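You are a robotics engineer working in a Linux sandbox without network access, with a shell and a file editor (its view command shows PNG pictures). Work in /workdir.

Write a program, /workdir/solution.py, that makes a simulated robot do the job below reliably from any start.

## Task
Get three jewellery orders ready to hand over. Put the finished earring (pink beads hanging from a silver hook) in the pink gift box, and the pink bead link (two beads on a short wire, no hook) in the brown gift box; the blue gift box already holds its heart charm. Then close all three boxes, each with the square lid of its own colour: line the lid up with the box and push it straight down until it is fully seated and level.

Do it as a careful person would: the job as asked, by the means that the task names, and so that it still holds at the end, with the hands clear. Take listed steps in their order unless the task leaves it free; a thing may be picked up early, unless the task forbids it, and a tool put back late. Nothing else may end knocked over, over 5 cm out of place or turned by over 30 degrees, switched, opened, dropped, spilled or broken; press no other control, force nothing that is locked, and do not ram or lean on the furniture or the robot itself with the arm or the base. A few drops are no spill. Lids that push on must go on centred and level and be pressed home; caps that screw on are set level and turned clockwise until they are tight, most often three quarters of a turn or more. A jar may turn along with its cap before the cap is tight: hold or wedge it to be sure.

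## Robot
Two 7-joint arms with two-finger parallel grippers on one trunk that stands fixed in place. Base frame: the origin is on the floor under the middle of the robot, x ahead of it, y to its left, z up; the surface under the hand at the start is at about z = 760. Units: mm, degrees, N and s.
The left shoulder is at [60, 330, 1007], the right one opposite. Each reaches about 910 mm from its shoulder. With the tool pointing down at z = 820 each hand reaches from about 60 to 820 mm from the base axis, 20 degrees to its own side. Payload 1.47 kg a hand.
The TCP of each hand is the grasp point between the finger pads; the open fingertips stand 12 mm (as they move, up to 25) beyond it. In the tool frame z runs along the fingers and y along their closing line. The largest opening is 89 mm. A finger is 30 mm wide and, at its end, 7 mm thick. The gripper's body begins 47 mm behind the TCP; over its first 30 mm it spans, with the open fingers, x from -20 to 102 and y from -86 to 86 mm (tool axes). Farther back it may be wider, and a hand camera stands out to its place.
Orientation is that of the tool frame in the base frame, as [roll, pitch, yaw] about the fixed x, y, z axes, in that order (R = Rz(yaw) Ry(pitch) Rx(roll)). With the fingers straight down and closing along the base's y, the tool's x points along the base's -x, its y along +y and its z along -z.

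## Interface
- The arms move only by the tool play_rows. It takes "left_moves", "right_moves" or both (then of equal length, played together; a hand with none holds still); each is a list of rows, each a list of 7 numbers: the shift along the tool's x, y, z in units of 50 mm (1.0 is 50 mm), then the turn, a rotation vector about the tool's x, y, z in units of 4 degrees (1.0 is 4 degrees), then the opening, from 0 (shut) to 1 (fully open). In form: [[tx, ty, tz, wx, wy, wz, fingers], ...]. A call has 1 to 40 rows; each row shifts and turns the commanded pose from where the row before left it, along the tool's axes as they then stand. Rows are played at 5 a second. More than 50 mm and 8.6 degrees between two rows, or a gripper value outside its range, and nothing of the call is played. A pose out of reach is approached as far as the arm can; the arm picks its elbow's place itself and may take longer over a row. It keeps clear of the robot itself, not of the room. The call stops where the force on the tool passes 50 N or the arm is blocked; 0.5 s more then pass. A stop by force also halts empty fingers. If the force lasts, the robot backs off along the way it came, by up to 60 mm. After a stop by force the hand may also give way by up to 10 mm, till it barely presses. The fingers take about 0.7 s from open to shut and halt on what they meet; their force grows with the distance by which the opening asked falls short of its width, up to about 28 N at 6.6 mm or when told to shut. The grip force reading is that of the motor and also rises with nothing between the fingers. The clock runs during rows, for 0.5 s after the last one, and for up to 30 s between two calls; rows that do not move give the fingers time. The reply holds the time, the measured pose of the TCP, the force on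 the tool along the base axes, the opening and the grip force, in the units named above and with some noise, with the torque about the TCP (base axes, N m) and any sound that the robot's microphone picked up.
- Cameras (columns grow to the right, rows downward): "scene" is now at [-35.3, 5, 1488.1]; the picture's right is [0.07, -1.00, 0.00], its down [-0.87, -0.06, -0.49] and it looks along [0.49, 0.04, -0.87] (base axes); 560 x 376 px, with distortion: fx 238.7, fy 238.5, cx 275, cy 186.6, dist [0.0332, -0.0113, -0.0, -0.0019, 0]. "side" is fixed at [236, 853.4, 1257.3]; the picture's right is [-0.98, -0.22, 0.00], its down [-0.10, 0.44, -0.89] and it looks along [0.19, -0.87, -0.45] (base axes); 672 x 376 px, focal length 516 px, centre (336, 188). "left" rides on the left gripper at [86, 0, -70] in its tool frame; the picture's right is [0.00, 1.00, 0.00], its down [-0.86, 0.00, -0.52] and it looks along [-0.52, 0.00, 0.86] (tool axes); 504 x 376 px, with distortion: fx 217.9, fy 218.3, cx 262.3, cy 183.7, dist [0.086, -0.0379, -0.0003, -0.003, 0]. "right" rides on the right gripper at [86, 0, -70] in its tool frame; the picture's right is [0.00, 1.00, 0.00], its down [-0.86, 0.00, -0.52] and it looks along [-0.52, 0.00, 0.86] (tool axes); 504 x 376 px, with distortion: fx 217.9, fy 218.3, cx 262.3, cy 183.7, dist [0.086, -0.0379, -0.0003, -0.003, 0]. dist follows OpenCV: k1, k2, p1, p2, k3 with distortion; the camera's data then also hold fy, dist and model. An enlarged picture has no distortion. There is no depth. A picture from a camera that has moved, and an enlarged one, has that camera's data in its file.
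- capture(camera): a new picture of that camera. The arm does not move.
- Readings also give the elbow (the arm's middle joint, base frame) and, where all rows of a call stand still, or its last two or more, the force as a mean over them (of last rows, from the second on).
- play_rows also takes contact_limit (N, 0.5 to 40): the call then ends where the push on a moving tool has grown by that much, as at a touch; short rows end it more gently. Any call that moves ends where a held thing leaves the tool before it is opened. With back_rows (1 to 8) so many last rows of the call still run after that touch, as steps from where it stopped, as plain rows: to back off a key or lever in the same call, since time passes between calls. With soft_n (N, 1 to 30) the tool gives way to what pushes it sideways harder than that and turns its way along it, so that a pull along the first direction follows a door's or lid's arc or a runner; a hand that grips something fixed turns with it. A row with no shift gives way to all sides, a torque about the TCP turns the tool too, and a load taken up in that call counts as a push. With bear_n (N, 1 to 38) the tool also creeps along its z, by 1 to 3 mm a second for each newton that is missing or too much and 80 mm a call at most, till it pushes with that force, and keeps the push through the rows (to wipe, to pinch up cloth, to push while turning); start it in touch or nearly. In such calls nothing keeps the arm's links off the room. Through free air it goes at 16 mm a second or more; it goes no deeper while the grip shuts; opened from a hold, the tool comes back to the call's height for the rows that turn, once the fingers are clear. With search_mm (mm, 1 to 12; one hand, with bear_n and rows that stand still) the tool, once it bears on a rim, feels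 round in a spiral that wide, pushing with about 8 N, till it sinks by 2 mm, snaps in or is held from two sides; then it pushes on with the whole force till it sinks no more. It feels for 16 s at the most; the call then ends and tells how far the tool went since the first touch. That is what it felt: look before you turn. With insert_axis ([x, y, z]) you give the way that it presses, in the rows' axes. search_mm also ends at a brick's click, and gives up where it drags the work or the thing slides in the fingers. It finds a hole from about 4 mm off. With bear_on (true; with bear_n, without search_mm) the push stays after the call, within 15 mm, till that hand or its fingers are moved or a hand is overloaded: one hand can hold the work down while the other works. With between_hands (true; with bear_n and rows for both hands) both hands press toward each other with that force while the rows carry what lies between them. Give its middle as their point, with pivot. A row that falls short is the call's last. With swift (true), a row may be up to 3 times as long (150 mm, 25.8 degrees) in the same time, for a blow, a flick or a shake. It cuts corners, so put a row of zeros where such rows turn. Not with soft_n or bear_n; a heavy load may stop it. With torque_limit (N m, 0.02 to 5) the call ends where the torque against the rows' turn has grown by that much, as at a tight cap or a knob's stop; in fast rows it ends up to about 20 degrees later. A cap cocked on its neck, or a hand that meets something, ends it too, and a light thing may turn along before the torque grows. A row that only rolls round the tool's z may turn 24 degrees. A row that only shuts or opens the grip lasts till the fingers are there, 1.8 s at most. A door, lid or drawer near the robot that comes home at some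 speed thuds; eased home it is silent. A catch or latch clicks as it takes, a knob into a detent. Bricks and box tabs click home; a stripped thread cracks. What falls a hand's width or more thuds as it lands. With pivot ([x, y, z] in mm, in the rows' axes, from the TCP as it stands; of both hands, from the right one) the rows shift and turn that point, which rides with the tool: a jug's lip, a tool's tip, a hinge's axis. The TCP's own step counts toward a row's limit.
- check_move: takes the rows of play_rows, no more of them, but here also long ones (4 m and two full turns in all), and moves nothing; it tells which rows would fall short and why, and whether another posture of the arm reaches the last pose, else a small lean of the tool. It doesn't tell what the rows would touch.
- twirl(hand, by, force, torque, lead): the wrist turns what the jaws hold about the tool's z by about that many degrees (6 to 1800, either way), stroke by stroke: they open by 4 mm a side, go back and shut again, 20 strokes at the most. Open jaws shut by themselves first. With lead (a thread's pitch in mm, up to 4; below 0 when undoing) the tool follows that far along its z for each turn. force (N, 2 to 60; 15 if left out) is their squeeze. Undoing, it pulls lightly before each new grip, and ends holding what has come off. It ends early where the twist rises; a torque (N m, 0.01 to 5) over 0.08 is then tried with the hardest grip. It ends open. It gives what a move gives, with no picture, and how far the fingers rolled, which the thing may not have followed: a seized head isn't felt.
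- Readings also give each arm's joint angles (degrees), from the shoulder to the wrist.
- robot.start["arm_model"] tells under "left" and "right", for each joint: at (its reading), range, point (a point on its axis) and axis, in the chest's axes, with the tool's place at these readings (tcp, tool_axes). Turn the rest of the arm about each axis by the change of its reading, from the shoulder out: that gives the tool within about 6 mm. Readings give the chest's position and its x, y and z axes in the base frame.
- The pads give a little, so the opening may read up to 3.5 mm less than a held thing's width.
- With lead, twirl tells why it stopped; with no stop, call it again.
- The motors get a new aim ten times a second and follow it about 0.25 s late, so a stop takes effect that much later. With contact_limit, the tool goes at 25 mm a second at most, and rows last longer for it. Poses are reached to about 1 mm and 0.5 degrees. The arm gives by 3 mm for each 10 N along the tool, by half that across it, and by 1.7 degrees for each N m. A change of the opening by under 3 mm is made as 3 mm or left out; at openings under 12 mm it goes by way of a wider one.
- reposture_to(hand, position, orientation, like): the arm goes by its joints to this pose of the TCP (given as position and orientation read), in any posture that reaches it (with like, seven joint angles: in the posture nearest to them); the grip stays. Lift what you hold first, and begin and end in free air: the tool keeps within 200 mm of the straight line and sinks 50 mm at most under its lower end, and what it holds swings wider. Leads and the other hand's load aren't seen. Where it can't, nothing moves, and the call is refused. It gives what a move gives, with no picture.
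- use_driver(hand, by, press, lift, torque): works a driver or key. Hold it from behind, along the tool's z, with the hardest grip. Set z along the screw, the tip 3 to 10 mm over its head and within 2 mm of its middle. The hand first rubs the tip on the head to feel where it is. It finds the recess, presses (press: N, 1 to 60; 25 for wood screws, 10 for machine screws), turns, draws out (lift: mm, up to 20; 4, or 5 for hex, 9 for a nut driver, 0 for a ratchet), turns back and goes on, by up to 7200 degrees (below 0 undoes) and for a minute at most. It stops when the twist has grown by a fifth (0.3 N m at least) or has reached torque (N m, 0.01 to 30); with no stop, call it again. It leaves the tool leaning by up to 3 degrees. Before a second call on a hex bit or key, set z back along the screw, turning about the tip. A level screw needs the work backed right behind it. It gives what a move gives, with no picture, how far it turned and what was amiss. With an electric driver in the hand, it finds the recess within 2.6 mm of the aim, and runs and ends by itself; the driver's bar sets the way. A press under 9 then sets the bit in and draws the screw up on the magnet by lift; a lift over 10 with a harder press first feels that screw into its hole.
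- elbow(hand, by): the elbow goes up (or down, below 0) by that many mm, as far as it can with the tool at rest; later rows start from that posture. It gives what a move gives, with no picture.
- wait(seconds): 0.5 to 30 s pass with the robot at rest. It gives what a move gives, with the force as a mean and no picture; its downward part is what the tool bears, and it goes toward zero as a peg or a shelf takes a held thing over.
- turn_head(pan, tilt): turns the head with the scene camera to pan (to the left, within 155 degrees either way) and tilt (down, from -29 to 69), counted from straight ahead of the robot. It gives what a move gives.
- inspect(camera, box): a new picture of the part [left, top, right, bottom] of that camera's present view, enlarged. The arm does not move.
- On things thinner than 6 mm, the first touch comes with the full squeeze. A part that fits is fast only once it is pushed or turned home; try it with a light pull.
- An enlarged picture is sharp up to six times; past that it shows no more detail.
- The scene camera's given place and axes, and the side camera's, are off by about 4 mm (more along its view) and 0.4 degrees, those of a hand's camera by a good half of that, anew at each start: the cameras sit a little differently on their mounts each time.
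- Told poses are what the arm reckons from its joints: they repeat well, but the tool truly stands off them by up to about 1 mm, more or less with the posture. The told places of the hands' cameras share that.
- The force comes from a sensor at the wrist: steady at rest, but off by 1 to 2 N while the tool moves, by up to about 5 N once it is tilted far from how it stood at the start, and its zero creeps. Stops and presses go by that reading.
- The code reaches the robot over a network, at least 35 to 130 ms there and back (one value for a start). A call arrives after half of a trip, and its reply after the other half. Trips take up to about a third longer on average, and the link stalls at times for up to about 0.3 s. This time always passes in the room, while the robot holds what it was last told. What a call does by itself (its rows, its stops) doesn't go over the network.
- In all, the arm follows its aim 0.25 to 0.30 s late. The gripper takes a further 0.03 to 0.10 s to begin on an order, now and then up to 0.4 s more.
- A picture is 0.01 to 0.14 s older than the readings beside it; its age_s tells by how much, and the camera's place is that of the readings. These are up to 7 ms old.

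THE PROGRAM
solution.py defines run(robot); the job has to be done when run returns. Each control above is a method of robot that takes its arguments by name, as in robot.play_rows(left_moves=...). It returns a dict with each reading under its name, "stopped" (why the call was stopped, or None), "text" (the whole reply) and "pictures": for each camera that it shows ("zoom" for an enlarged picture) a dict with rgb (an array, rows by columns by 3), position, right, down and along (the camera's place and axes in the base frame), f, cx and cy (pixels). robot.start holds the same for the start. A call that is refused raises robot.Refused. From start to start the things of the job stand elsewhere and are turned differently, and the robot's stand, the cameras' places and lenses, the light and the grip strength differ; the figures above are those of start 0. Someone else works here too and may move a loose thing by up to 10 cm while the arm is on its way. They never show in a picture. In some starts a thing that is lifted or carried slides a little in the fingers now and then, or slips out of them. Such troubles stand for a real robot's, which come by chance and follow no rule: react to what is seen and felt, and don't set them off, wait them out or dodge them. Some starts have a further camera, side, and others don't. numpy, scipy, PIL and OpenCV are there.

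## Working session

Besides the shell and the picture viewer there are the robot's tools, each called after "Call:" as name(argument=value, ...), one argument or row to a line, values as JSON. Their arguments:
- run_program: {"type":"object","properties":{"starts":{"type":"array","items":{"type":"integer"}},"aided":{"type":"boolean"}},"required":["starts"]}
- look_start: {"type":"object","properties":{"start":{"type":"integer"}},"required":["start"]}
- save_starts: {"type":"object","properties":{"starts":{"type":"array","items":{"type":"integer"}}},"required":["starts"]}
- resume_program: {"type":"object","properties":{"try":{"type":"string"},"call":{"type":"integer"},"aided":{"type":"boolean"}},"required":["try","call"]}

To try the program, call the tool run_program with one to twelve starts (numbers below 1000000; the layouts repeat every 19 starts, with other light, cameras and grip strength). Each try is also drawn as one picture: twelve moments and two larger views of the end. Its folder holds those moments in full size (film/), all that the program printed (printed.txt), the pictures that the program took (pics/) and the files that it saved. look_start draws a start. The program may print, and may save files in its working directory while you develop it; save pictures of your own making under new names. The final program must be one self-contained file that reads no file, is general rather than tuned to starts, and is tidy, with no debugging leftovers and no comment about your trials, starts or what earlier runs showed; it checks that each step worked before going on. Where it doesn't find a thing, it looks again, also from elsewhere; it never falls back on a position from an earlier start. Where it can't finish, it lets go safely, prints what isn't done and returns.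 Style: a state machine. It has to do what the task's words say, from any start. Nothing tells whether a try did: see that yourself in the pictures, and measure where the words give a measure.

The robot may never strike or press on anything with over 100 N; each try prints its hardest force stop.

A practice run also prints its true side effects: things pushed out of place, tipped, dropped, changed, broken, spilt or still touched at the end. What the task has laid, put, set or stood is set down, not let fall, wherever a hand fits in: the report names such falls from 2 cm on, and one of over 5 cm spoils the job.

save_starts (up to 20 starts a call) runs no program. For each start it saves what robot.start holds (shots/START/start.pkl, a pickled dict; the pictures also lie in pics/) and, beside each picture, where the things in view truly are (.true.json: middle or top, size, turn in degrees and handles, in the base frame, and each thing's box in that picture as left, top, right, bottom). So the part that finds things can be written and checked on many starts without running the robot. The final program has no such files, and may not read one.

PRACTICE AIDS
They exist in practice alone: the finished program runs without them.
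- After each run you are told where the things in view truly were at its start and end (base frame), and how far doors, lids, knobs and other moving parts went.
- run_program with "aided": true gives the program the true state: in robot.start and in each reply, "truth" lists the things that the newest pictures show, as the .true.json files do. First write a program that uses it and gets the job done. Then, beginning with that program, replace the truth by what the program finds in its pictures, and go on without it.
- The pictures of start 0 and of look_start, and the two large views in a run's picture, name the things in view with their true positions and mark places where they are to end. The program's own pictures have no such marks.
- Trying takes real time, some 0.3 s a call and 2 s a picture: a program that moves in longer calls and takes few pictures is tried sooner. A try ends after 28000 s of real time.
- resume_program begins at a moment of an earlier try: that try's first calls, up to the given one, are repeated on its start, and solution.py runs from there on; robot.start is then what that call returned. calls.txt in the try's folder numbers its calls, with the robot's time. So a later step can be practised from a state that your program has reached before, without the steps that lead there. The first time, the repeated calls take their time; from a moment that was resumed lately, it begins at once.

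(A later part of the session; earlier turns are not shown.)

```bash
cd /workdir; cat > tools_truth.py <<'E'
import json,glob,sys,pickle
def things(s):
    out=[]
    for f in sorted(glob.glob(f'shots/{s}/pics/*.true.json')):
        for t in json.load(open(f))['things']:
            if not any(o['name']==t['name'] and o['centre']==t['centre'] for o in out):
                out.append(t)
    return out
if __name__=='__main__':
    for s in range(19):
        d=pickle.load(open(f'shots/{s}/start.pkl','rb'))
        print('---',s,d['left_position'],d['right_position'],d['head pan, tilt'],list(d['pictures']),d['chest position'])
        for t in sorted(things(s),key=lambda t:t['name']):
            if s==0 or not any(k in t['name'] for k in ['bangle','dish','sponge','pliers']):
                print('  ',{k:v for k,v in t.items() if k not in('box',)})
E
python3 tools_truth.py | cut -c1-200
```

```text
--- 0 [430.4, 169.3, 1061.7] [426.0, -181.3, 1043.6] [4.3, 60.4] ['scene', 'right', 'left', 'side'] [-0.0, -0.1, 1007.0]
   {'name': 'bead drop', 'centre': [529.0, -296.0, 763.0], 'moves': 'turns', 'axis': [-0.08, -0.03, 1.0], 'pivot': [521.0, -295.0, 762.0], 'now': -60.6, 'shut_open': [-125.0, 125.0]}
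   {'name': 'brass bangle', 'centre': [670.0, -320.0, 762.0], 'size': [68.0, 68.0, 6.0], 'yaw': -90.0, 'tilt': 0, 'foot_top_z': [759.0, 765.0]}
   {'name': 'gift box', 'centre': [344.0, -22.0, 773.0], 'size': [70.0, 70.0, 26.0], 'yaw': -69.0, 'tilt': 0, 'foot_top_z': [760.0, 786.0]}
   {'name': 'gift box', 'centre': [488.0, -68.0, 773.0], 'size': [70.0, 70.0, 26.0], 'yaw': 152.0, 'tilt': 0, 'foot_top_z': [760.0, 786.0]}
   {'name': 'gift box', 'centre': [480.0, 160.0, 773.0], 'size': [70.0, 70.0, 26.0], 'yaw': -90.0, 'tilt': 0, 'foot_top_z': [760.0, 786.0]}
   {'name': 'gift box lid', 'centre': [429.0, -323.0, 766.0], 'size': [74.0, 74.0, 12.0], 'yaw': 111.0, 'tilt': 0, 'foot_top_z': [760.0, 772.0]}
   {'name': 'gift box lid', 'centre': [345.0, -160.0, 766.0], 'size': [74.0, 74.0, 12.0], 'yaw': 160.0, 'tilt': 0, 'foot_top_z': [760.0, 772.0]}
   {'name': 'gift box lid', 'centre': [360.0, 162.0, 766.0], 'size': [74.0, 74.0, 12.0], 'yaw': 70.0, 'tilt': 0, 'foot_top_z': [760.0, 772.0]}
   {'name': 'heart charm', 'centre': [489.0, 160.0, 762.0], 'size': [15.0, 17.0, 1.0], 'yaw': -90.0, 'tilt': 0, 'foot_top_z': [761.0, 763.0]}
   {'name': 'round-nose pliers', 'centre': [607.0, -2.0, 766.0], 'size': [129.0, 33.0, 12.0], 'yaw': -90.0, 'tilt': 0, 'foot_top_z': [760.0, 772.0]}
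   {'name': 'round-nose pliers handle', 'centre': [582.0, -5.0, 766.0], 'moves': 'turns', 'axis': [0.0, 0.0, 1.0], 'pivot': [597.0, 25.0, 766.0], 'now': -0.0, 'shut_open': [0.0, 15.0]}
   {'name': 'sorting dish', 'centre': [650.0, -150.0, 772.0], 'size': [80.0, 78.0, 23.0], 'yaw': -90.0, 'tilt': 0, 'foot_top_z': [760.0, 783.0]}
   {'name': 'sorting dish', 'centre': [630.0, 430.0, 772.0], 'size': [80.0, 78.0, 23.0], 'yaw': -90.0, 'tilt': 0, 'foot_top_z': [760.0, 783.0]}
   {'name': 'sponge', 'centre': [630.0, -430.0, 776.0], 'corners': [[679.0, -408.0, 763.0], [591.0, -393.0, 763.0], [581.0, -452.0, 777.0], [669.0, -467.0, 789.0]], 'top_z': 792.0}
   {'name': 'steel bangle', 'centre': [700.0, -235.0, 762.0], 'size': [68.0, 68.0, 6.0], 'yaw': -90.0, 'tilt': 0, 'foot_top_z': [759.0, 765.0]}
--- 1 [587.0, 287.6, 1004.6] [443.6, -132.2, 1031.8] [15.0, 56.1] ['scene', 'right', 'left', 'side'] [0.1, 0.0, 1007.0]
   {'name': 'bead link', 'centre': [592.0, 236.0, 763.0], 'size': [6.0, 19.0, 6.0], 'yaw': 108.0, 'tilt': 7, 'foot_top_z': [759.0, 767.0]}
   {'name': 'bead tub lid', 'centre': [851.0, 242.0, 764.0], 'size': [118.0, 118.0, 8.0], 'yaw': -90.0, 'tilt': 0, 'foot_top_z': [760.0, 768.0]}
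   {'name': 'gift box', 'centre': [379.0, 83.0, 773.0], 'size': [70.0, 70.0, 26.0], 'yaw': -172.0, 'tilt': 0, 'foot_top_z': [760.0, 786.0]}
   {'name': 'gift box', 'centre': [491.0, -14.0, 773.0], 'size': [70.0, 70.0, 26.0], 'yaw': -89.0, 'tilt': 0, 'foot_top_z': [760.0, 786.0]}
   {'name': 'gift box', 'centre': [480.0, 160.0, 773.0], 'size': [70.0, 70.0, 26.0], 'yaw': -90.0, 'tilt': 0, 'foot_top_z': [760.0, 786.0]}
   {'name': 'gift box lid', 'centre': [498.0, -112.0, 766.0], 'size': [74.0, 74.0, 12.0], 'yaw': 118.0, 'tilt': 0, 'foot_top_z': [760.0, 772.0]}
   {'name': 'gift box lid', 'centre': [364.0, -8.0, 766.0], 'size': [74.0, 74.0, 12.0], 'yaw': 87.0, 'tilt': 0, 'foot_top_z': [760.0, 772.0]}
   {'name': 'gift box lid', 'centre': [420.0, 494.0, 766.0], 'size': [74.0, 74.0, 12.0], 'yaw': 90.0, 'tilt': 0, 'foot_top_z': [760.0, 772.0]}
   {'name': 'heart charm', 'centre': [489.0, 160.0, 762.0], 'size': [15.0, 17.0, 1.0], 'yaw': -90.0, 'tilt': 0, 'foot_top_z': [761.0, 763.0]}
--- 2 [447.0, 121.2, 1057.0] [431.8, -284.4, 1074.1] [0.8, 45.7] ['scene', 'right', 'left', 'side'] [-0.2, -0.1, 1006.9]
   {'name': 'bead drop', 'centre': [527.0, -228.0, 763.0], 'moves': 'turns', 'axis': [-0.05, -0.06, 1.0], 'pivot': [519.0, -230.0, 762.0], 'now': -60.6, 'shut_open': [-125.0, 125.0]}
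   {'name': 'gift box', 'centre': [484.0, -137.0, 773.0], 'size': [70.0, 70.0, 26.0], 'yaw': -130.0, 'tilt': 0, 'foot_top_z': [760.0, 786.0]}
   {'name': 'gift box', 'centre': [387.0, 25.0, 773.0], 'size': [70.0, 70.0, 26.0], 'yaw': -110.0, 'tilt': 0, 'foot_top_z': [760.0, 786.0]}
   {'name': 'gift box', 'centre': [480.0, 60.0, 773.0], 'size': [70.0, 70.0, 26.0], 'yaw': -90.0, 'tilt': 0, 'foot_top_z': [760.0, 786.0]}
   {'name': 'gift box lid', 'centre': [369.0, -221.0, 766.0], 'size': [74.0, 74.0, 12.0], 'yaw': 11.0, 'tilt': 0, 'foot_top_z': [760.0, 772.0]}
   {'name': 'gift box lid', 'centre': [473.0, -403.0, 766.0], 'size': [74.0, 74.0, 12.0], 'yaw': -29.0, 'tilt': 0, 'foot_top_z': [760.0, 772.0]}
   {'name': 'gift box lid', 'centre': [400.0, 371.0, 766.0], 'size': [74.0, 74.0, 12.0], 'yaw': 8.0, 'tilt': 0, 'foot_top_z': [760.0, 772.0]}
   {'name': 'heart charm', 'centre': [489.0, 60.0, 762.0], 'size': [15.0, 17.0, 1.0], 'yaw': -90.0, 'tilt': 0, 'foot_top_z': [761.0, 763.0]}
--- 3 [411.5, 210.8, 1087.3] [354.3, -166.9, 1101.2] [-3.5, 46.5] ['scene', 'right', 'left', 'side'] [-0.1, -0.1, 1007.0]
   {'name': 'gift box', 'centre': [449.0, -136.0, 773.0], 'size': [70.0, 70.0, 26.0], 'yaw': 149.0, 'tilt': 0, 'foot_top_z': [760.0, 786.0]}
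   {'name': 'gift box', 'centre': [475.0, 103.0, 773.0], 'size': [70.0, 70.0, 26.0], 'yaw': -79.0, 'tilt': 0, 'foot_top_z': [760.0, 786.0]}
   {'name': 'gift box', 'centre': [580.0, 160.0, 773.0], 'size': [70.0, 70.0, 26.0], 'yaw': -90.0, 'tilt': 0, 'foot_top_z': [760.0, 786.0]}
   {'name': 'gift box lid', 'centre': [583.0, -110.0, 766.0], 'size': [74.0, 74.0, 12.0], 'yaw': 144.0, 'tilt': 0, 'foot_top_z': [760.0, 772.0]}
   {'name': 'gift box lid', 'centre': [448.0, -347.0, 766.0], 'size': [74.0, 74.0, 12.0], 'yaw': -82.0, 'tilt': 0, 'foot_top_z': [760.0, 772.0]}
   {'name': 'gift box lid', 'centre': [601.0, 492.0, 766.0], 'size': [74.0, 74.0, 12.0], 'yaw': -147.0, 'tilt': 0, 'foot_top_z': [760.0, 772.0]}
   {'name': 'heart charm', 'centre': [589.0, 160.0, 762.0], 'size': [15.0, 17.0, 1.0], 'yaw': -90.0, 'tilt': 0, 'foot_top_z': [761.0, 763.0]}
--- 4 [455.4, 81.1, 1000.3] [372.2, -275.7, 1070.0] [3.5, 63.6] ['scene', 'right', 'left', 'side'] [0.0, 0.0, 1007.1]
   {'name': 'bead link', 'centre': [523.0, 31.0, 763.0], 'size': [6.0, 19.0, 6.0], 'yaw': -62.0, 'tilt': 26, 'foot_top_z': [759.0, 767.0]}
   {'name': 'gift box', 'centre': [469.0, -85.0, 773.0], 'size': [70.0, 70.0, 26.0], 'yaw': 144.0, 'tilt': 0, 'foot_top_z': [760.0, 786.0]}
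   {'name': 'gift box', 'centre': [564.0, -234.0, 773.0], 'size': [70.0, 70.0, 26.0], 'yaw': -78.0, 'tilt': 0, 'foot_top_z': [760.0, 786.0]}
   {'name': 'gift box', 'centre': [530.0, 110.0, 773.0], 'size': [70.0, 70.0, 26.0], 'yaw': -90.0, 'tilt': 0, 'foot_top_z': [760.0, 786.0]}
   {'name': 'gift box lid', 'centre': [565.0, -336.0, 766.0], 'size': [74.0, 74.0, 12.0], 'yaw': -6.0, 'tilt': 0, 'foot_top_z': [760.0, 772.0]}
   {'name': 'gift box lid', 'centre': [572.0, -111.0, 766.0], 'size': [74.0, 74.0, 12.0], 'yaw': -82.0, 'tilt': 0, 'foot_top_z': [760.0, 772.0]}
   {'name': 'gift box lid', 'centre': [601.0, 485.0, 766.0], 'size': [74.0, 74.0, 12.0], 'yaw': 33.0, 'tilt': 0, 'foot_top_z': [760.0, 772.0]}
   {'name': 'heart charm', 'centre': [539.0, 110.0, 762.0], 'size': [15.0, 17.0, 1.0], 'yaw': -90.0, 'tilt': 0, 'foot_top_z': [761.0, 763.0]}
--- 5 [444.7, 127.5, 998.2] [408.4, -216.5, 1058.5] [-17.1, 59.6] ['scene', 'right', 'left', 'side'] [-0.1, 0.2, 1007.1]
   {'name': 'bead link', 'centre': [527.0, 206.0, 763.0], 'size': [6.0, 19.0, 6.0], 'yaw': 67.0, 'tilt': 26, 'foot_top_z': [759.0, 767.0]}
   {'name': 'gift box', 'centre': [342.0, 95.0, 773.0], 'size': [70.0, 70.0, 26.0], 'yaw': -124.0, 'tilt': 0, 'foot_top_z': [760.0, 786.0]}
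   {'name': 'gift box', 'centre': [458.0, -1.0, 773.0], 'size': [70.0, 70.0, 26.0], 'yaw': 100.0, 'tilt': 0, 'foot_top_z': [760.0, 786.0]}
   {'name': 'gift box', 'centre': [480.0, 110.0, 773.0], 'size': [70.0, 70.0, 26.0], 'yaw': -90.0, 'tilt': 0, 'foot_top_z': [760.0, 786.0]}
   {'name': 'gift box lid', 'centre': [485.0, -352.0, 766.0], 'size': [74.0, 74.0, 12.0], 'yaw': 143.0, 'tilt': 0, 'foot_top_z': [760.0, 772.0]}
   {'name': 'gift box lid', 'centre': [337.0, -167.0, 766.0], 'size': [74.0, 74.0, 12.0], 'yaw': 28.0, 'tilt': 0, 'foot_top_z': [760.0, 772.0]}
   {'name': 'gift box lid', 'centre': [377.0, 266.0, 766.0], 'size': [74.0, 74.0, 12.0], 'yaw': -5.0, 'tilt': 0, 'foot_top_z': [760.0, 772.0]}
   {'name': 'heart charm', 'centre': [489.0, 110.0, 762.0], 'size': [15.0, 17.0, 1.0], 'yaw': -90.0, 'tilt': 0, 'foot_top_z': [761.0, 763.0]}
--- 6 [429.0, 171.5, 1070.4] [424.7, -181.8, 1031.3] [-14.5, 46.5] ['scene', 'right', 'left', 'side'] [-0.0, 0.0, 1007.0]
   {'name': 'bead drop', 'centre': [468.0, -404.0, 763.0], 'moves': 'turns', 'axis': [-0.02, -0.08, 1.0], 'pivot': [462.0, -410.0, 762.0], 'now': -60.6, 'shut_open': [-125.0, 125.0]}
   {'name': 'gift box', 'centre': [374.0, 157.0, 773.0], 'size': [70.0, 70.0, 26.0], 'yaw': 135.0, 'tilt': 0, 'foot_top_z': [760.0, 786.0]}
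   {'name': 'gift box', 'centre': [676.0, 6.0, 773.0], 'size': [70.0, 70.0, 26.0], 'yaw': -82.0, 'tilt': 0, 'foot_top_z': [760.0, 786.0]}
   {'name': 'gift box', 'centre': [480.0, 110.0, 773.0], 'size': [70.0, 70.0, 26.0], 'yaw': -90.0, 'tilt': 0, 'foot_top_z': [760.0, 786.0]}
   {'name': 'gift box lid', 'centre': [512.0, -77.0, 766.0], 'size': [74.0, 74.0, 12.0], 'yaw': -122.0, 'tilt': 0, 'foot_top_z': [760.0, 772.0]}
   {'name': 'gift box lid', 'centre': [341.0, -187.0, 766.0], 'size': [74.0, 74.0, 12.0], 'yaw': 71.0, 'tilt': 0, 'foot_top_z': [760.0, 772.0]}
   {'name': 'gift box lid', 'centre': [510.0, 314.0, 766.0], 'size': [74.0, 74.0, 12.0], 'yaw': -26.0, 'tilt': 0, 'foot_top_z': [760.0, 772.0]}
   {'name': 'heart charm', 'centre': [489.0, 110.0, 762.0], 'size': [15.0, 17.0, 1.0], 'yaw': -90.0, 'tilt': 0, 'foot_top_z': [761.0, 763.0]}
--- 7 [461.3, 40.3, 977.1] [378.5, -265.6, 1065.2] [-16.2, 55.7] ['scene', 'right', 'left', 'side'] [-0.0, 0.0, 1007.1]
   {'name': 'bead link', 'centre': [591.0, -3.0, 763.0], 'size': [6.0, 19.0, 6.0], 'yaw': 20.0, 'tilt': 26, 'foot_top_z': [759.0, 767.0]}
   {'name': 'gift box', 'centre': [433.0, -281.0, 773.0], 'size': [70.0, 70.0, 26.0], 'yaw': 170.0, 'tilt': 0, 'foot_top_z': [760.0, 786.0]}
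   {'name': 'gift box', 'centre': [578.0, -257.0, 773.0], 'size': [70.0, 70.0, 26.0], 'yaw': -131.0, 'tilt': 0, 'foot_top_z': [760.0, 786.0]}
   {'name': 'gift box', 'centre': [530.0, 110.0, 773.0], 'size': [70.0, 70.0, 26.0], 'yaw': -90.0, 'tilt': 0, 'foot_top_z': [760.0, 786.0]}
   {'name': 'gift box lid', 'centre': [504.0, -387.0, 766.0], 'size': [74.0, 74.0, 12.0], 'yaw': 135.0, 'tilt': 0, 'foot_top_z': [760.0, 772.0]}
   {'name': 'gift box lid', 'centre': [540.0, -138.0, 766.0], 'size': [74.0, 74.0, 12.0], 'yaw': -66.0, 'tilt': 0, 'foot_top_z': [760.0, 772.0]}
   {'name': 'gift box lid', 'centre': [560.0, 251.0, 766.0], 'size': [74.0, 74.0, 12.0], 'yaw': 34.0, 'tilt': 0, 'foot_top_z': [760.0, 772.0]}
   {'name': 'heart charm', 'centre': [539.0, 110.0, 762.0], 'size': [15.0, 17.0, 1.0], 'yaw': -90.0, 'tilt': 0, 'foot_top_z': [761.0, 763.0]}
--- 8 [457.4, 69.6, 1015.2] [515.1, -314.9, 1022.7] [-0.4, 41.5] ['scene', 'right', 'left', 'side'] [-0.1, -0.1, 1007.2]
   {'name': 'bead link', 'centre': [709.0, 261.0, 763.0], 'size': [6.0, 19.0, 6.0], 'yaw': -119.0, 'tilt': 26, 'foot_top_z': [759.0, 767.0]}
   {'name': 'gift box', 'centre': [514.0, -100.0, 773.0], 'size': [70.0, 70.0, 26.0], 'yaw': -87.0, 'tilt': 0, 'foot_top_z': [760.0, 786.0]}
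   {'name': 'gift box', 'centre': [611.0, -122.0, 773.0], 'size': [70.0, 70.0, 26.0], 'yaw': -20.0, 'tilt': 0, 'foot_top_z': [760.0, 786.0]}
   {'name': 'gift box', 'centre': [580.0, 60.0, 773.0], 'size': [70.0, 70.0, 26.0], 'yaw': -90.0, 'tilt': 0, 'foot_top_z': [760.0, 786.0]}
   {'name': 'gift box lid', 'centre': [575.0, -401.0, 766.0], 'size': [74.0, 74.0, 12.0], 'yaw': 58.0, 'tilt': 0, 'foot_top_z': [760.0, 772.0]}
   {'name': 'gift box lid', 'centre': [542.0, -269.0, 766.0], 'size': [74.0, 74.0, 12.0], 'yaw': -177.0, 'tilt': 0, 'foot_top_z': [760.0, 772.0]}
   {'name': 'gift box lid', 'centre': [505.0, 181.0, 766.0], 'size': [74.0, 74.0, 12.0], 'yaw': 118.0, 'tilt': 0, 'foot_top_z': [760.0, 772.0]}
   {'name': 'heart charm', 'centre': [589.0, 60.0, 762.0], 'size': [15.0, 17.0, 1.0], 'yaw': -90.0, 'tilt': 0, 'foot_top_z': [761.0, 763.0]}
--- 9 [414.2, 206.4, 1059.5] [412.4, -211.3, 1080.9] [-1.4, 40.6] ['scene', 'right', 'left', 'side'] [-0.0, 0.2, 1007.0]
   {'name': 'gift box', 'centre': [483.0, -109.0, 773.0], 'size': [70.0, 70.0, 26.0], 'yaw': 165.0, 'tilt': 0, 'foot_top_z': [760.0, 786.0]}
   {'name': 'gift box', 'centre': [475.0, 80.0, 773.0], 'size': [70.0, 70.0, 26.0], 'yaw': -61.0, 'tilt': 0, 'foot_top_z': [760.0, 786.0]}
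   {'name': 'gift box', 'centre': [580.0, 110.0, 773.0], 'size': [70.0, 70.0, 26.0], 'yaw': -90.0, 'tilt': 0, 'foot_top_z': [760.0, 786.0]}
   {'name': 'gift box lid', 'centre': [634.0, -26.0, 766.0], 'size': [74.0, 74.0, 12.0], 'yaw': -11.0, 'tilt': 0, 'foot_top_z': [760.0, 772.0]}
   {'name': 'gift box lid', 'centre': [472.0, -212.0, 766.0], 'size': [74.0, 74.0, 12.0], 'yaw': -105.0, 'tilt': 0, 'foot_top_z': [760.0, 772.0]}
   {'name': 'gift box lid', 'centre': [613.0, 420.0, 766.0], 'size': [74.0, 74.0, 12.0], 'yaw': 3.0, 'tilt': 0, 'foot_top_z': [760.0, 772.0]}
   {'name': 'heart charm', 'centre': [589.0, 110.0, 762.0], 'size': [15.0, 17.0, 1.0], 'yaw': -90.0, 'tilt': 0, 'foot_top_z': [761.0, 763.0]}
--- 10 [401.5, 229.8, 1040.9] [417.4, -199.9, 1019.3] [-3.7, 50.3] ['scene', 'right', 'left', 'side'] [-0.0, -0.1, 1007.1]
   {'name': 'bead drop', 'centre': [537.0, -359.0, 763.0], 'moves': 'turns', 'axis': [-0.07, 0.05, 1.0], 'pivot': [533.0, -352.0, 762.0], 'now': -60.6, 'shut_open': [-125.0, 125.0]}
   {'name': 'gift box', 'centre': [484.0, -112.0, 773.0], 'size': [70.0, 70.0, 26.0], 'yaw': -79.0, 'tilt': 0, 'foot_top_z': [760.0, 786.0]}
   {'name': 'gift box', 'centre': [376.0, 160.0, 773.0], 'size': [70.0, 70.0, 26.0], 'yaw': -160.0, 'tilt': 0, 'foot_top_z': [760.0, 786.0]}
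   {'name': 'gift box', 'centre': [480.0, 160.0, 773.0], 'size': [70.0, 70.0, 26.0], 'yaw': -90.0, 'tilt': 0, 'foot_top_z': [760.0, 786.0]}
   {'name': 'gift box lid', 'centre': [521.0, -258.0, 766.0], 'size': [74.0, 74.0, 12.0], 'yaw': 85.0, 'tilt': 0, 'foot_top_z': [760.0, 772.0]}
   {'name': 'gift box lid', 'centre': [446.0, 44.0, 766.0], 'size': [74.0, 74.0, 12.0], 'yaw': -121.0, 'tilt': 0, 'foot_top_z': [760.0, 772.0]}
   {'name': 'gift box lid', 'centre': [362.0, 341.0, 766.0], 'size': [74.0, 74.0, 12.0], 'yaw': 118.0, 'tilt': 0, 'foot_top_z': [760.0, 772.0]}
   {'name': 'heart charm', 'centre': [489.0, 160.0, 762.0], 'size': [15.0, 17.0, 1.0], 'yaw': -90.0, 'tilt': 0, 'foot_top_z': [761.0, 763.0]}
--- 11 [465.6, 649.0, 1006.3] [389.6, -249.9, 1096.9] [13.1, 56.8] ['scene', 'right', 'left', 'side'] [-0.0, -0.1, 1007.0]
   {'name': 'gift box', 'centre': [356.0, -111.0, 773.0], 'size': [70.0, 70.0, 26.0], 'yaw': 22.0, 'tilt': 0, 'foot_top_z': [760.0, 786.0]}
   {'name': 'gift box', 'centre': [473.0, -60.0, 773.0], 'size': [70.0, 70.0, 26.0], 'yaw': -84.0, 'tilt': 0, 'foot_top_z': [760.0, 786.0]}
   {'name': 'gift box', 'centre': [480.0, 110.0, 773.0], 'size': [70.0, 70.0, 26.0], 'yaw': -90.0, 'tilt': 0, 'foot_top_z': [760.0, 786.0]}
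   {'name': 'gift box lid', 'centre': [480.0, -372.0, 766.0], 'size': [74.0, 74.0, 12.0], 'yaw': -113.0, 'tilt': 0, 'foot_top_z': [760.0, 772.0]}
   {'name': 'gift box lid', 'centre': [347.0, -237.0, 766.0], 'size': [74.0, 74.0, 12.0], 'yaw': 131.0, 'tilt': 0, 'foot_top_z': [760.0, 772.0]}
   {'name': 'gift box lid', 'centre': [575.0, 484.0, 766.0], 'size': [74.0, 74.0, 12.0], 'yaw': -17.0, 'tilt': 0, 'foot_top_z': [760.0, 772.0]}
   {'name': 'kitchen scale', 'centre': [660.0, 670.0, 769.0], 'size': [170.0, 220.0, 18.0], 'yaw': -90.0, 'tilt': 0, 'foot_top_z': [760.0, 778.0]}
   {'name': 'kitchen scale tare button', 'centre': [574.0, 615.0, 779.0], 'handles': [[574.0, 615.0, 781.0]], 'moves': 'slides', 'axis': [0.0, 0.0, -1.0], 'now': -0.0, 'shut_open': [0.0, 2.0]}
   {'name': 'teardrop pendant mould', 'centre': [800.0, 580.0, 764.0], 'size': [44.0, 44.0, 9.0], 'yaw': -90.0, 'tilt': 0, 'foot_top_z': [760.0, 769.0]}
--- 12 [430.5, 170.7, 1075.6] [372.8, -120.0, 1092.0] [-0.9, 58.2] ['scene', 'right', 'left', 'side'] [0.0, 0.2, 1007.1]
   {'name': 'gift box', 'centre': [452.0, 15.0, 773.0], 'size': [70.0, 70.0, 26.0], 'yaw': 161.0, 'tilt': 0, 'foot_top_z': [760.0, 786.0]}
   {'name': 'gift box', 'centre': [623.0, 34.0, 773.0], 'size': [70.0, 70.0, 26.0], 'yaw': 118.0, 'tilt': 0, 'foot_top_z': [760.0, 786.0]}
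   {'name': 'gift box', 'centre': [580.0, 160.0, 773.0], 'size': [70.0, 70.0, 26.0], 'yaw': -90.0, 'tilt': 0, 'foot_top_z': [760.0, 786.0]}
   {'name': 'gift box lid', 'centre': [684.0, -315.0, 766.0], 'size': [74.0, 74.0, 12.0], 'yaw': -121.0, 'tilt': 0, 'foot_top_z': [760.0, 772.0]}
   {'name': 'gift box lid', 'centre': [487.0, -287.0, 766.0], 'size': [74.0, 74.0, 12.0], 'yaw': -166.0, 'tilt': 0, 'foot_top_z': [760.0, 772.0]}
   {'name': 'gift box lid', 'centre': [542.0, 495.0, 766.0], 'size': [74.0, 74.0, 12.0], 'yaw': -19.0, 'tilt': 0, 'foot_top_z': [760.0, 772.0]}
   {'name': 'heart charm', 'centre': [589.0, 160.0, 762.0], 'size': [15.0, 17.0, 1.0], 'yaw': -90.0, 'tilt': 0, 'foot_top_z': [761.0, 763.0]}
--- 13 [360.6, 152.5, 1096.6] [447.9, -221.1, 1066.8] [-6.0, 56.9] ['scene', 'right', 'left', 'side'] [0.1, 0.0, 1007.0]
   {'name': 'gift box', 'centre': [389.0, 26.0, 773.0], 'size': [70.0, 70.0, 26.0], 'yaw': -91.0, 'tilt': 0, 'foot_top_z': [760.0, 786.0]}
   {'name': 'gift box', 'centre': [493.0, -4.0, 773.0], 'size': [70.0, 70.0, 26.0], 'yaw': 80.0, 'tilt': 0, 'foot_top_z': [760.0, 786.0]}
   {'name': 'gift box', 'centre': [480.0, 110.0, 773.0], 'size': [70.0, 70.0, 26.0], 'yaw': -90.0, 'tilt': 0, 'foot_top_z': [760.0, 786.0]}
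   {'name': 'gift box lid', 'centre': [535.0, -248.0, 766.0], 'size': [74.0, 74.0, 12.0], 'yaw': -6.0, 'tilt': 0, 'foot_top_z': [760.0, 772.0]}
   {'name': 'gift box lid', 'centre': [384.0, -107.0, 766.0], 'size': [74.0, 74.0, 12.0], 'yaw': 162.0, 'tilt': 0, 'foot_top_z': [760.0, 772.0]}
   {'name': 'gift box lid', 'centre': [373.0, 312.0, 766.0], 'size': [74.0, 74.0, 12.0], 'yaw': -153.0, 'tilt': 0, 'foot_top_z': [760.0, 772.0]}
   {'name': 'heart charm', 'centre': [489.0, 110.0, 762.0], 'size': [15.0, 17.0, 1.0], 'yaw': -90.0, 'tilt': 0, 'foot_top_z': [761.0, 763.0]}
--- 14 [346.1, 182.8, 1101.5] [431.2, -168.5, 1071.3] [13.1, 54.4] ['scene', 'right', 'left', 'side'] [0.0, 0.1, 1006.9]
   {'name': 'bead drop', 'centre': [369.0, -336.0, 763.0], 'moves': 'turns', 'axis': [-0.01, -0.08, 1.0], 'pivot': [364.0, -342.0, 762.0], 'now': -60.6, 'shut_open': [-125.0, 125.0]}
   {'name': 'gift box', 'centre': [418.0, -70.0, 773.0], 'size': [70.0, 70.0, 26.0], 'yaw': 109.0, 'tilt': 0, 'foot_top_z': [760.0, 786.0]}
   {'name': 'gift box', 'centre': [376.0, 97.0, 773.0], 'size': [70.0, 70.0, 26.0], 'yaw': 22.0, 'tilt': 0, 'foot_top_z': [760.0, 786.0]}
   {'name': 'gift box', 'centre': [480.0, 110.0, 773.0], 'size': [70.0, 70.0, 26.0], 'yaw': -90.0, 'tilt': 0, 'foot_top_z': [760.0, 786.0]}
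   {'name': 'gift box lid', 'centre': [552.0, -292.0, 766.0], 'size': [74.0, 74.0, 12.0], 'yaw': 107.0, 'tilt': 0, 'foot_top_z': [760.0, 772.0]}
   {'name': 'gift box lid', 'centre': [530.0, -147.0, 766.0], 'size': [74.0, 74.0, 12.0], 'yaw': -163.0, 'tilt': 0, 'foot_top_z': [760.0, 772.0]}
   {'name': 'gift box lid', 'centre': [434.0, 456.0, 766.0], 'size': [74.0, 74.0, 12.0], 'yaw': -85.0, 'tilt': 0, 'foot_top_z': [760.0, 772.0]}
   {'name': 'heart charm', 'centre': [489.0, 110.0, 762.0], 'size': [15.0, 17.0, 1.0], 'yaw': -90.0, 'tilt': 0, 'foot_top_z': [761.0, 763.0]}
--- 15 [345.3, 610.4, 1103.5] [417.8, -199.9, 1058.0] [1.4, 45.1] ['scene', 'right', 'left', 'side'] [0.1, 0.0, 1007.1]
   {'name': 'bead link', 'centre': [744.0, 346.0, 763.0], 'size': [6.0, 19.0, 6.0], 'yaw': -97.0, 'tilt': 26, 'foot_top_z': [759.0, 767.0]}
   {'name': 'gift box', 'centre': [409.0, 47.0, 773.0], 'size': [70.0, 70.0, 26.0], 'yaw': 35.0, 'tilt': 0, 'foot_top_z': [760.0, 786.0]}
   {'name': 'gift box', 'centre': [583.0, -32.0, 773.0], 'size': [70.0, 70.0, 26.0], 'yaw': 160.0, 'tilt': 0, 'foot_top_z': [760.0, 786.0]}
   {'name': 'gift box', 'centre': [530.0, 110.0, 773.0], 'size': [70.0, 70.0, 26.0], 'yaw': -90.0, 'tilt': 0, 'foot_top_z': [760.0, 786.0]}
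   {'name': 'gift box lid', 'centre': [585.0, -344.0, 766.0], 'size': [74.0, 74.0, 12.0], 'yaw': -160.0, 'tilt': 0, 'foot_top_z': [760.0, 772.0]}
   {'name': 'gift box lid', 'centre': [413.0, -100.0, 766.0], 'size': [74.0, 74.0, 12.0], 'yaw': -172.0, 'tilt': 0, 'foot_top_z': [760.0, 772.0]}
   {'name': 'gift box lid', 'centre': [475.0, 233.0, 766.0], 'size': [74.0, 74.0, 12.0], 'yaw': -133.0, 'tilt': 0, 'foot_top_z': [760.0, 772.0]}
   {'name': 'heart charm', 'centre': [539.0, 110.0, 762.0], 'size': [15.0, 17.0, 1.0], 'yaw': -90.0, 'tilt': 0, 'foot_top_z': [761.0, 763.0]}
   {'name': 'kitchen scale tare button', 'centre': [624.0, 615.0, 779.0], 'handles': [[624.0, 615.0, 781.0]], 'moves': 'slides', 'axis': [0.0, 0.0, -1.0], 'now': -0.0, 'shut_open': [0.0, 2.0]}
--- 16 [410.2, 212.9, 1050.5] [374.0, -115.8, 1075.3] [1.0, 52.9] ['scene', 'right', 'left', 'side'] [-0.1, -0.1, 1007.0]
   {'name': 'bead tub lid', 'centre': [751.0, 242.0, 764.0], 'size': [118.0, 118.0, 8.0], 'yaw': -90.0, 'tilt': 0, 'foot_top_z': [760.0, 768.0]}
   {'name': 'gift box', 'centre': [269.0, 164.0, 773.0], 'size': [70.0, 70.0, 26.0], 'yaw': 174.0, 'tilt': 0, 'foot_top_z': [760.0, 786.0]}
   {'name': 'gift box', 'centre': [253.0, 57.0, 773.0], 'size': [70.0, 70.0, 26.0], 'yaw': 113.0, 'tilt': 0, 'foot_top_z': [760.0, 786.0]}
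   {'name': 'gift box', 'centre': [380.0, 160.0, 773.0], 'size': [70.0, 70.0, 26.0], 'yaw': -90.0, 'tilt': 0, 'foot_top_z': [760.0, 786.0]}
   {'name': 'gift box lid', 'centre': [329.0, -269.0, 766.0], 'size': [74.0, 74.0, 12.0], 'yaw': -12.0, 'tilt': 0, 'foot_top_z': [760.0, 772.0]}
   {'name': 'gift box lid', 'centre': [343.0, -167.0, 766.0], 'size': [74.0, 74.0, 12.0], 'yaw': 175.0, 'tilt': 0, 'foot_top_z': [760.0, 772.0]}
   {'name': 'gift box lid', 'centre': [422.0, 306.0, 766.0], 'size': [74.0, 74.0, 12.0], 'yaw': -180.0, 'tilt': 0, 'foot_top_z': [760.0, 772.0]}
   {'name': 'heart charm', 'centre': [389.0, 160.0, 762.0], 'size': [15.0, 17.0, 1.0], 'yaw': -90.0, 'tilt': 0, 'foot_top_z': [761.0, 763.0]}
--- 17 [404.4, 224.7, 1090.4] [433.1, -164.0, 1026.7] [-3.7, 59.6] ['scene', 'right', 'left', 'side'] [-0.0, -0.1, 1007.0]
   {'name': 'bead drop', 'centre': [530.0, -420.0, 763.0], 'moves': 'turns', 'axis': [-0.05, 0.07, 1.0], 'pivot': [529.0, -412.0, 762.0], 'now': -60.6, 'shut_open': [-125.0, 125.0]}
   {'name': 'bead link', 'centre': [526.0, 210.0, 763.0], 'size': [6.0, 19.0, 6.0], 'yaw': -75.0, 'tilt': 26, 'foot_top_z': [759.0, 767.0]}
   {'name': 'gift box', 'centre': [377.0, -22.0, 773.0], 'size': [70.0, 70.0, 26.0], 'yaw': -164.0, 'tilt': 0, 'foot_top_z': [760.0, 786.0]}
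   {'name': 'gift box', 'centre': [386.0, 106.0, 773.0], 'size': [70.0, 70.0, 26.0], 'yaw': -160.0, 'tilt': 0, 'foot_top_z': [760.0, 786.0]}
   {'name': 'gift box', 'centre': [480.0, 110.0, 773.0], 'size': [70.0, 70.0, 26.0], 'yaw': -90.0, 'tilt': 0, 'foot_top_z': [760.0, 786.0]}
   {'name': 'gift box lid', 'centre': [511.0, -161.0, 766.0], 'size': [74.0, 74.0, 12.0], 'yaw': 150.0, 'tilt': 0, 'foot_top_z': [760.0, 772.0]}
   {'name': 'gift box lid', 'centre': [369.0, -228.0, 766.0], 'size': [74.0, 74.0, 12.0], 'yaw': 72.0, 'tilt': 0, 'foot_top_z': [760.0, 772.0]}
   {'name': 'gift box lid', 'centre': [408.0, 376.0, 766.0], 'size': [74.0, 74.0, 12.0], 'yaw': 119.0, 'tilt': 0, 'foot_top_z': [760.0, 772.0]}
   {'name': 'heart charm', 'centre': [489.0, 110.0, 762.0], 'size': [15.0, 17.0, 1.0], 'yaw': -90.0, 'tilt': 0, 'foot_top_z': [761.0, 763.0]}
--- 18 [373.3, 117.8, 1089.4] [438.4, -230.0, 1099.1] [-0.3, 47.2] ['scene', 'right', 'left', 'side'] [-0.1, 0.1, 1007.2]
   {'name': 'bead drop', 'centre': [408.0, -332.0, 763.0], 'moves': 'turns', 'axis': [-0.08, 0.0, 1.0], 'pivot': [401.0, -328.0, 762.0], 'now': -60.6, 'shut_open': [-125.0, 125.0]}
   {'name': 'gift box', 'centre': [380.0, 30.0, 773.0], 'size': [70.0, 70.0, 26.0], 'yaw': 17.0, 'tilt': 0, 'foot_top_z': [760.0, 786.0]}
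   {'name': 'gift box', 'centre': [514.0, -72.0, 773.0], 'size': [70.0, 70.0, 26.0], 'yaw': 26.0, 'tilt': 0, 'foot_top_z': [760.0, 786.0]}
   {'name': 'gift box', 'centre': [480.0, 60.0, 773.0], 'size': [70.0, 70.0, 26.0], 'yaw': -90.0, 'tilt': 0, 'foot_top_z': [760.0, 786.0]}
   {'name': 'gift box lid', 'centre': [340.0, -74.0, 766.0], 'size': [74.0, 74.0, 12.0], 'yaw': 7.0, 'tilt': 0, 'foot_top_z': [760.0, 772.0]}
   {'name': 'gift box lid', 'centre': [522.0, -343.0, 766.0], 'size': [74.0, 74.0, 12.0], 'yaw': 162.0, 'tilt': 0, 'foot_top_z': [760.0, 772.0]}
   {'name': 'gift box lid', 'centre': [492.0, 309.0, 766.0], 'size': [74.0, 74.0, 12.0], 'yaw': 16.0, 'tilt': 0, 'foot_top_z': [760.0, 772.0]}
   {'name': 'heart charm', 'centre': [489.0, 60.0, 762.0], 'size': [15.0, 17.0, 1.0], 'yaw': -90.0, 'tilt': 0, 'foot_top_z': [761.0, 763.0]}
```

```bash
cd /workdir; mkdir -p view; cat > mont.py <<'E'
import cv2,numpy as np,sys
def mont(files,cols,out,scale=1.0):
    ims=[cv2.imread(f) if isinstance(f,str) else f for f in files]
    ims=[cv2.resize(i,None,fx=scale,fy=scale,interpolation=cv2.INTER_CUBIC if scale>1 else cv2.INTER_AREA) for i in ims]
    h=max(i.shape[0] for i in ims);w=max(i.shape[1] for i in ims)
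    rows=(len(ims)+cols-1)//cols
    M=np.zeros((rows*h,cols*w,3),np.uint8)
    for k,i in enumerate(ims):
        r,c=divmod(k,cols);M[r*h:r*h+i.shape[0],c*w:c*w+i.shape[1]]=i
    cv2.imwrite(out,M)
if __name__=='__main__':
    mont(sys.argv[4:],int(sys.argv[2]),sys.argv[1],float(sys.argv[3]))
E
python3 mont.py view/a.png 2 2 shots/0/pics/000_{scene,side,left,right}.png
python3 mont.py view/b.png 3 1.2 shots/{1,2,3,4,5,6,7,8,9}/pics/000_scene.png
```

```text
(no output)
```

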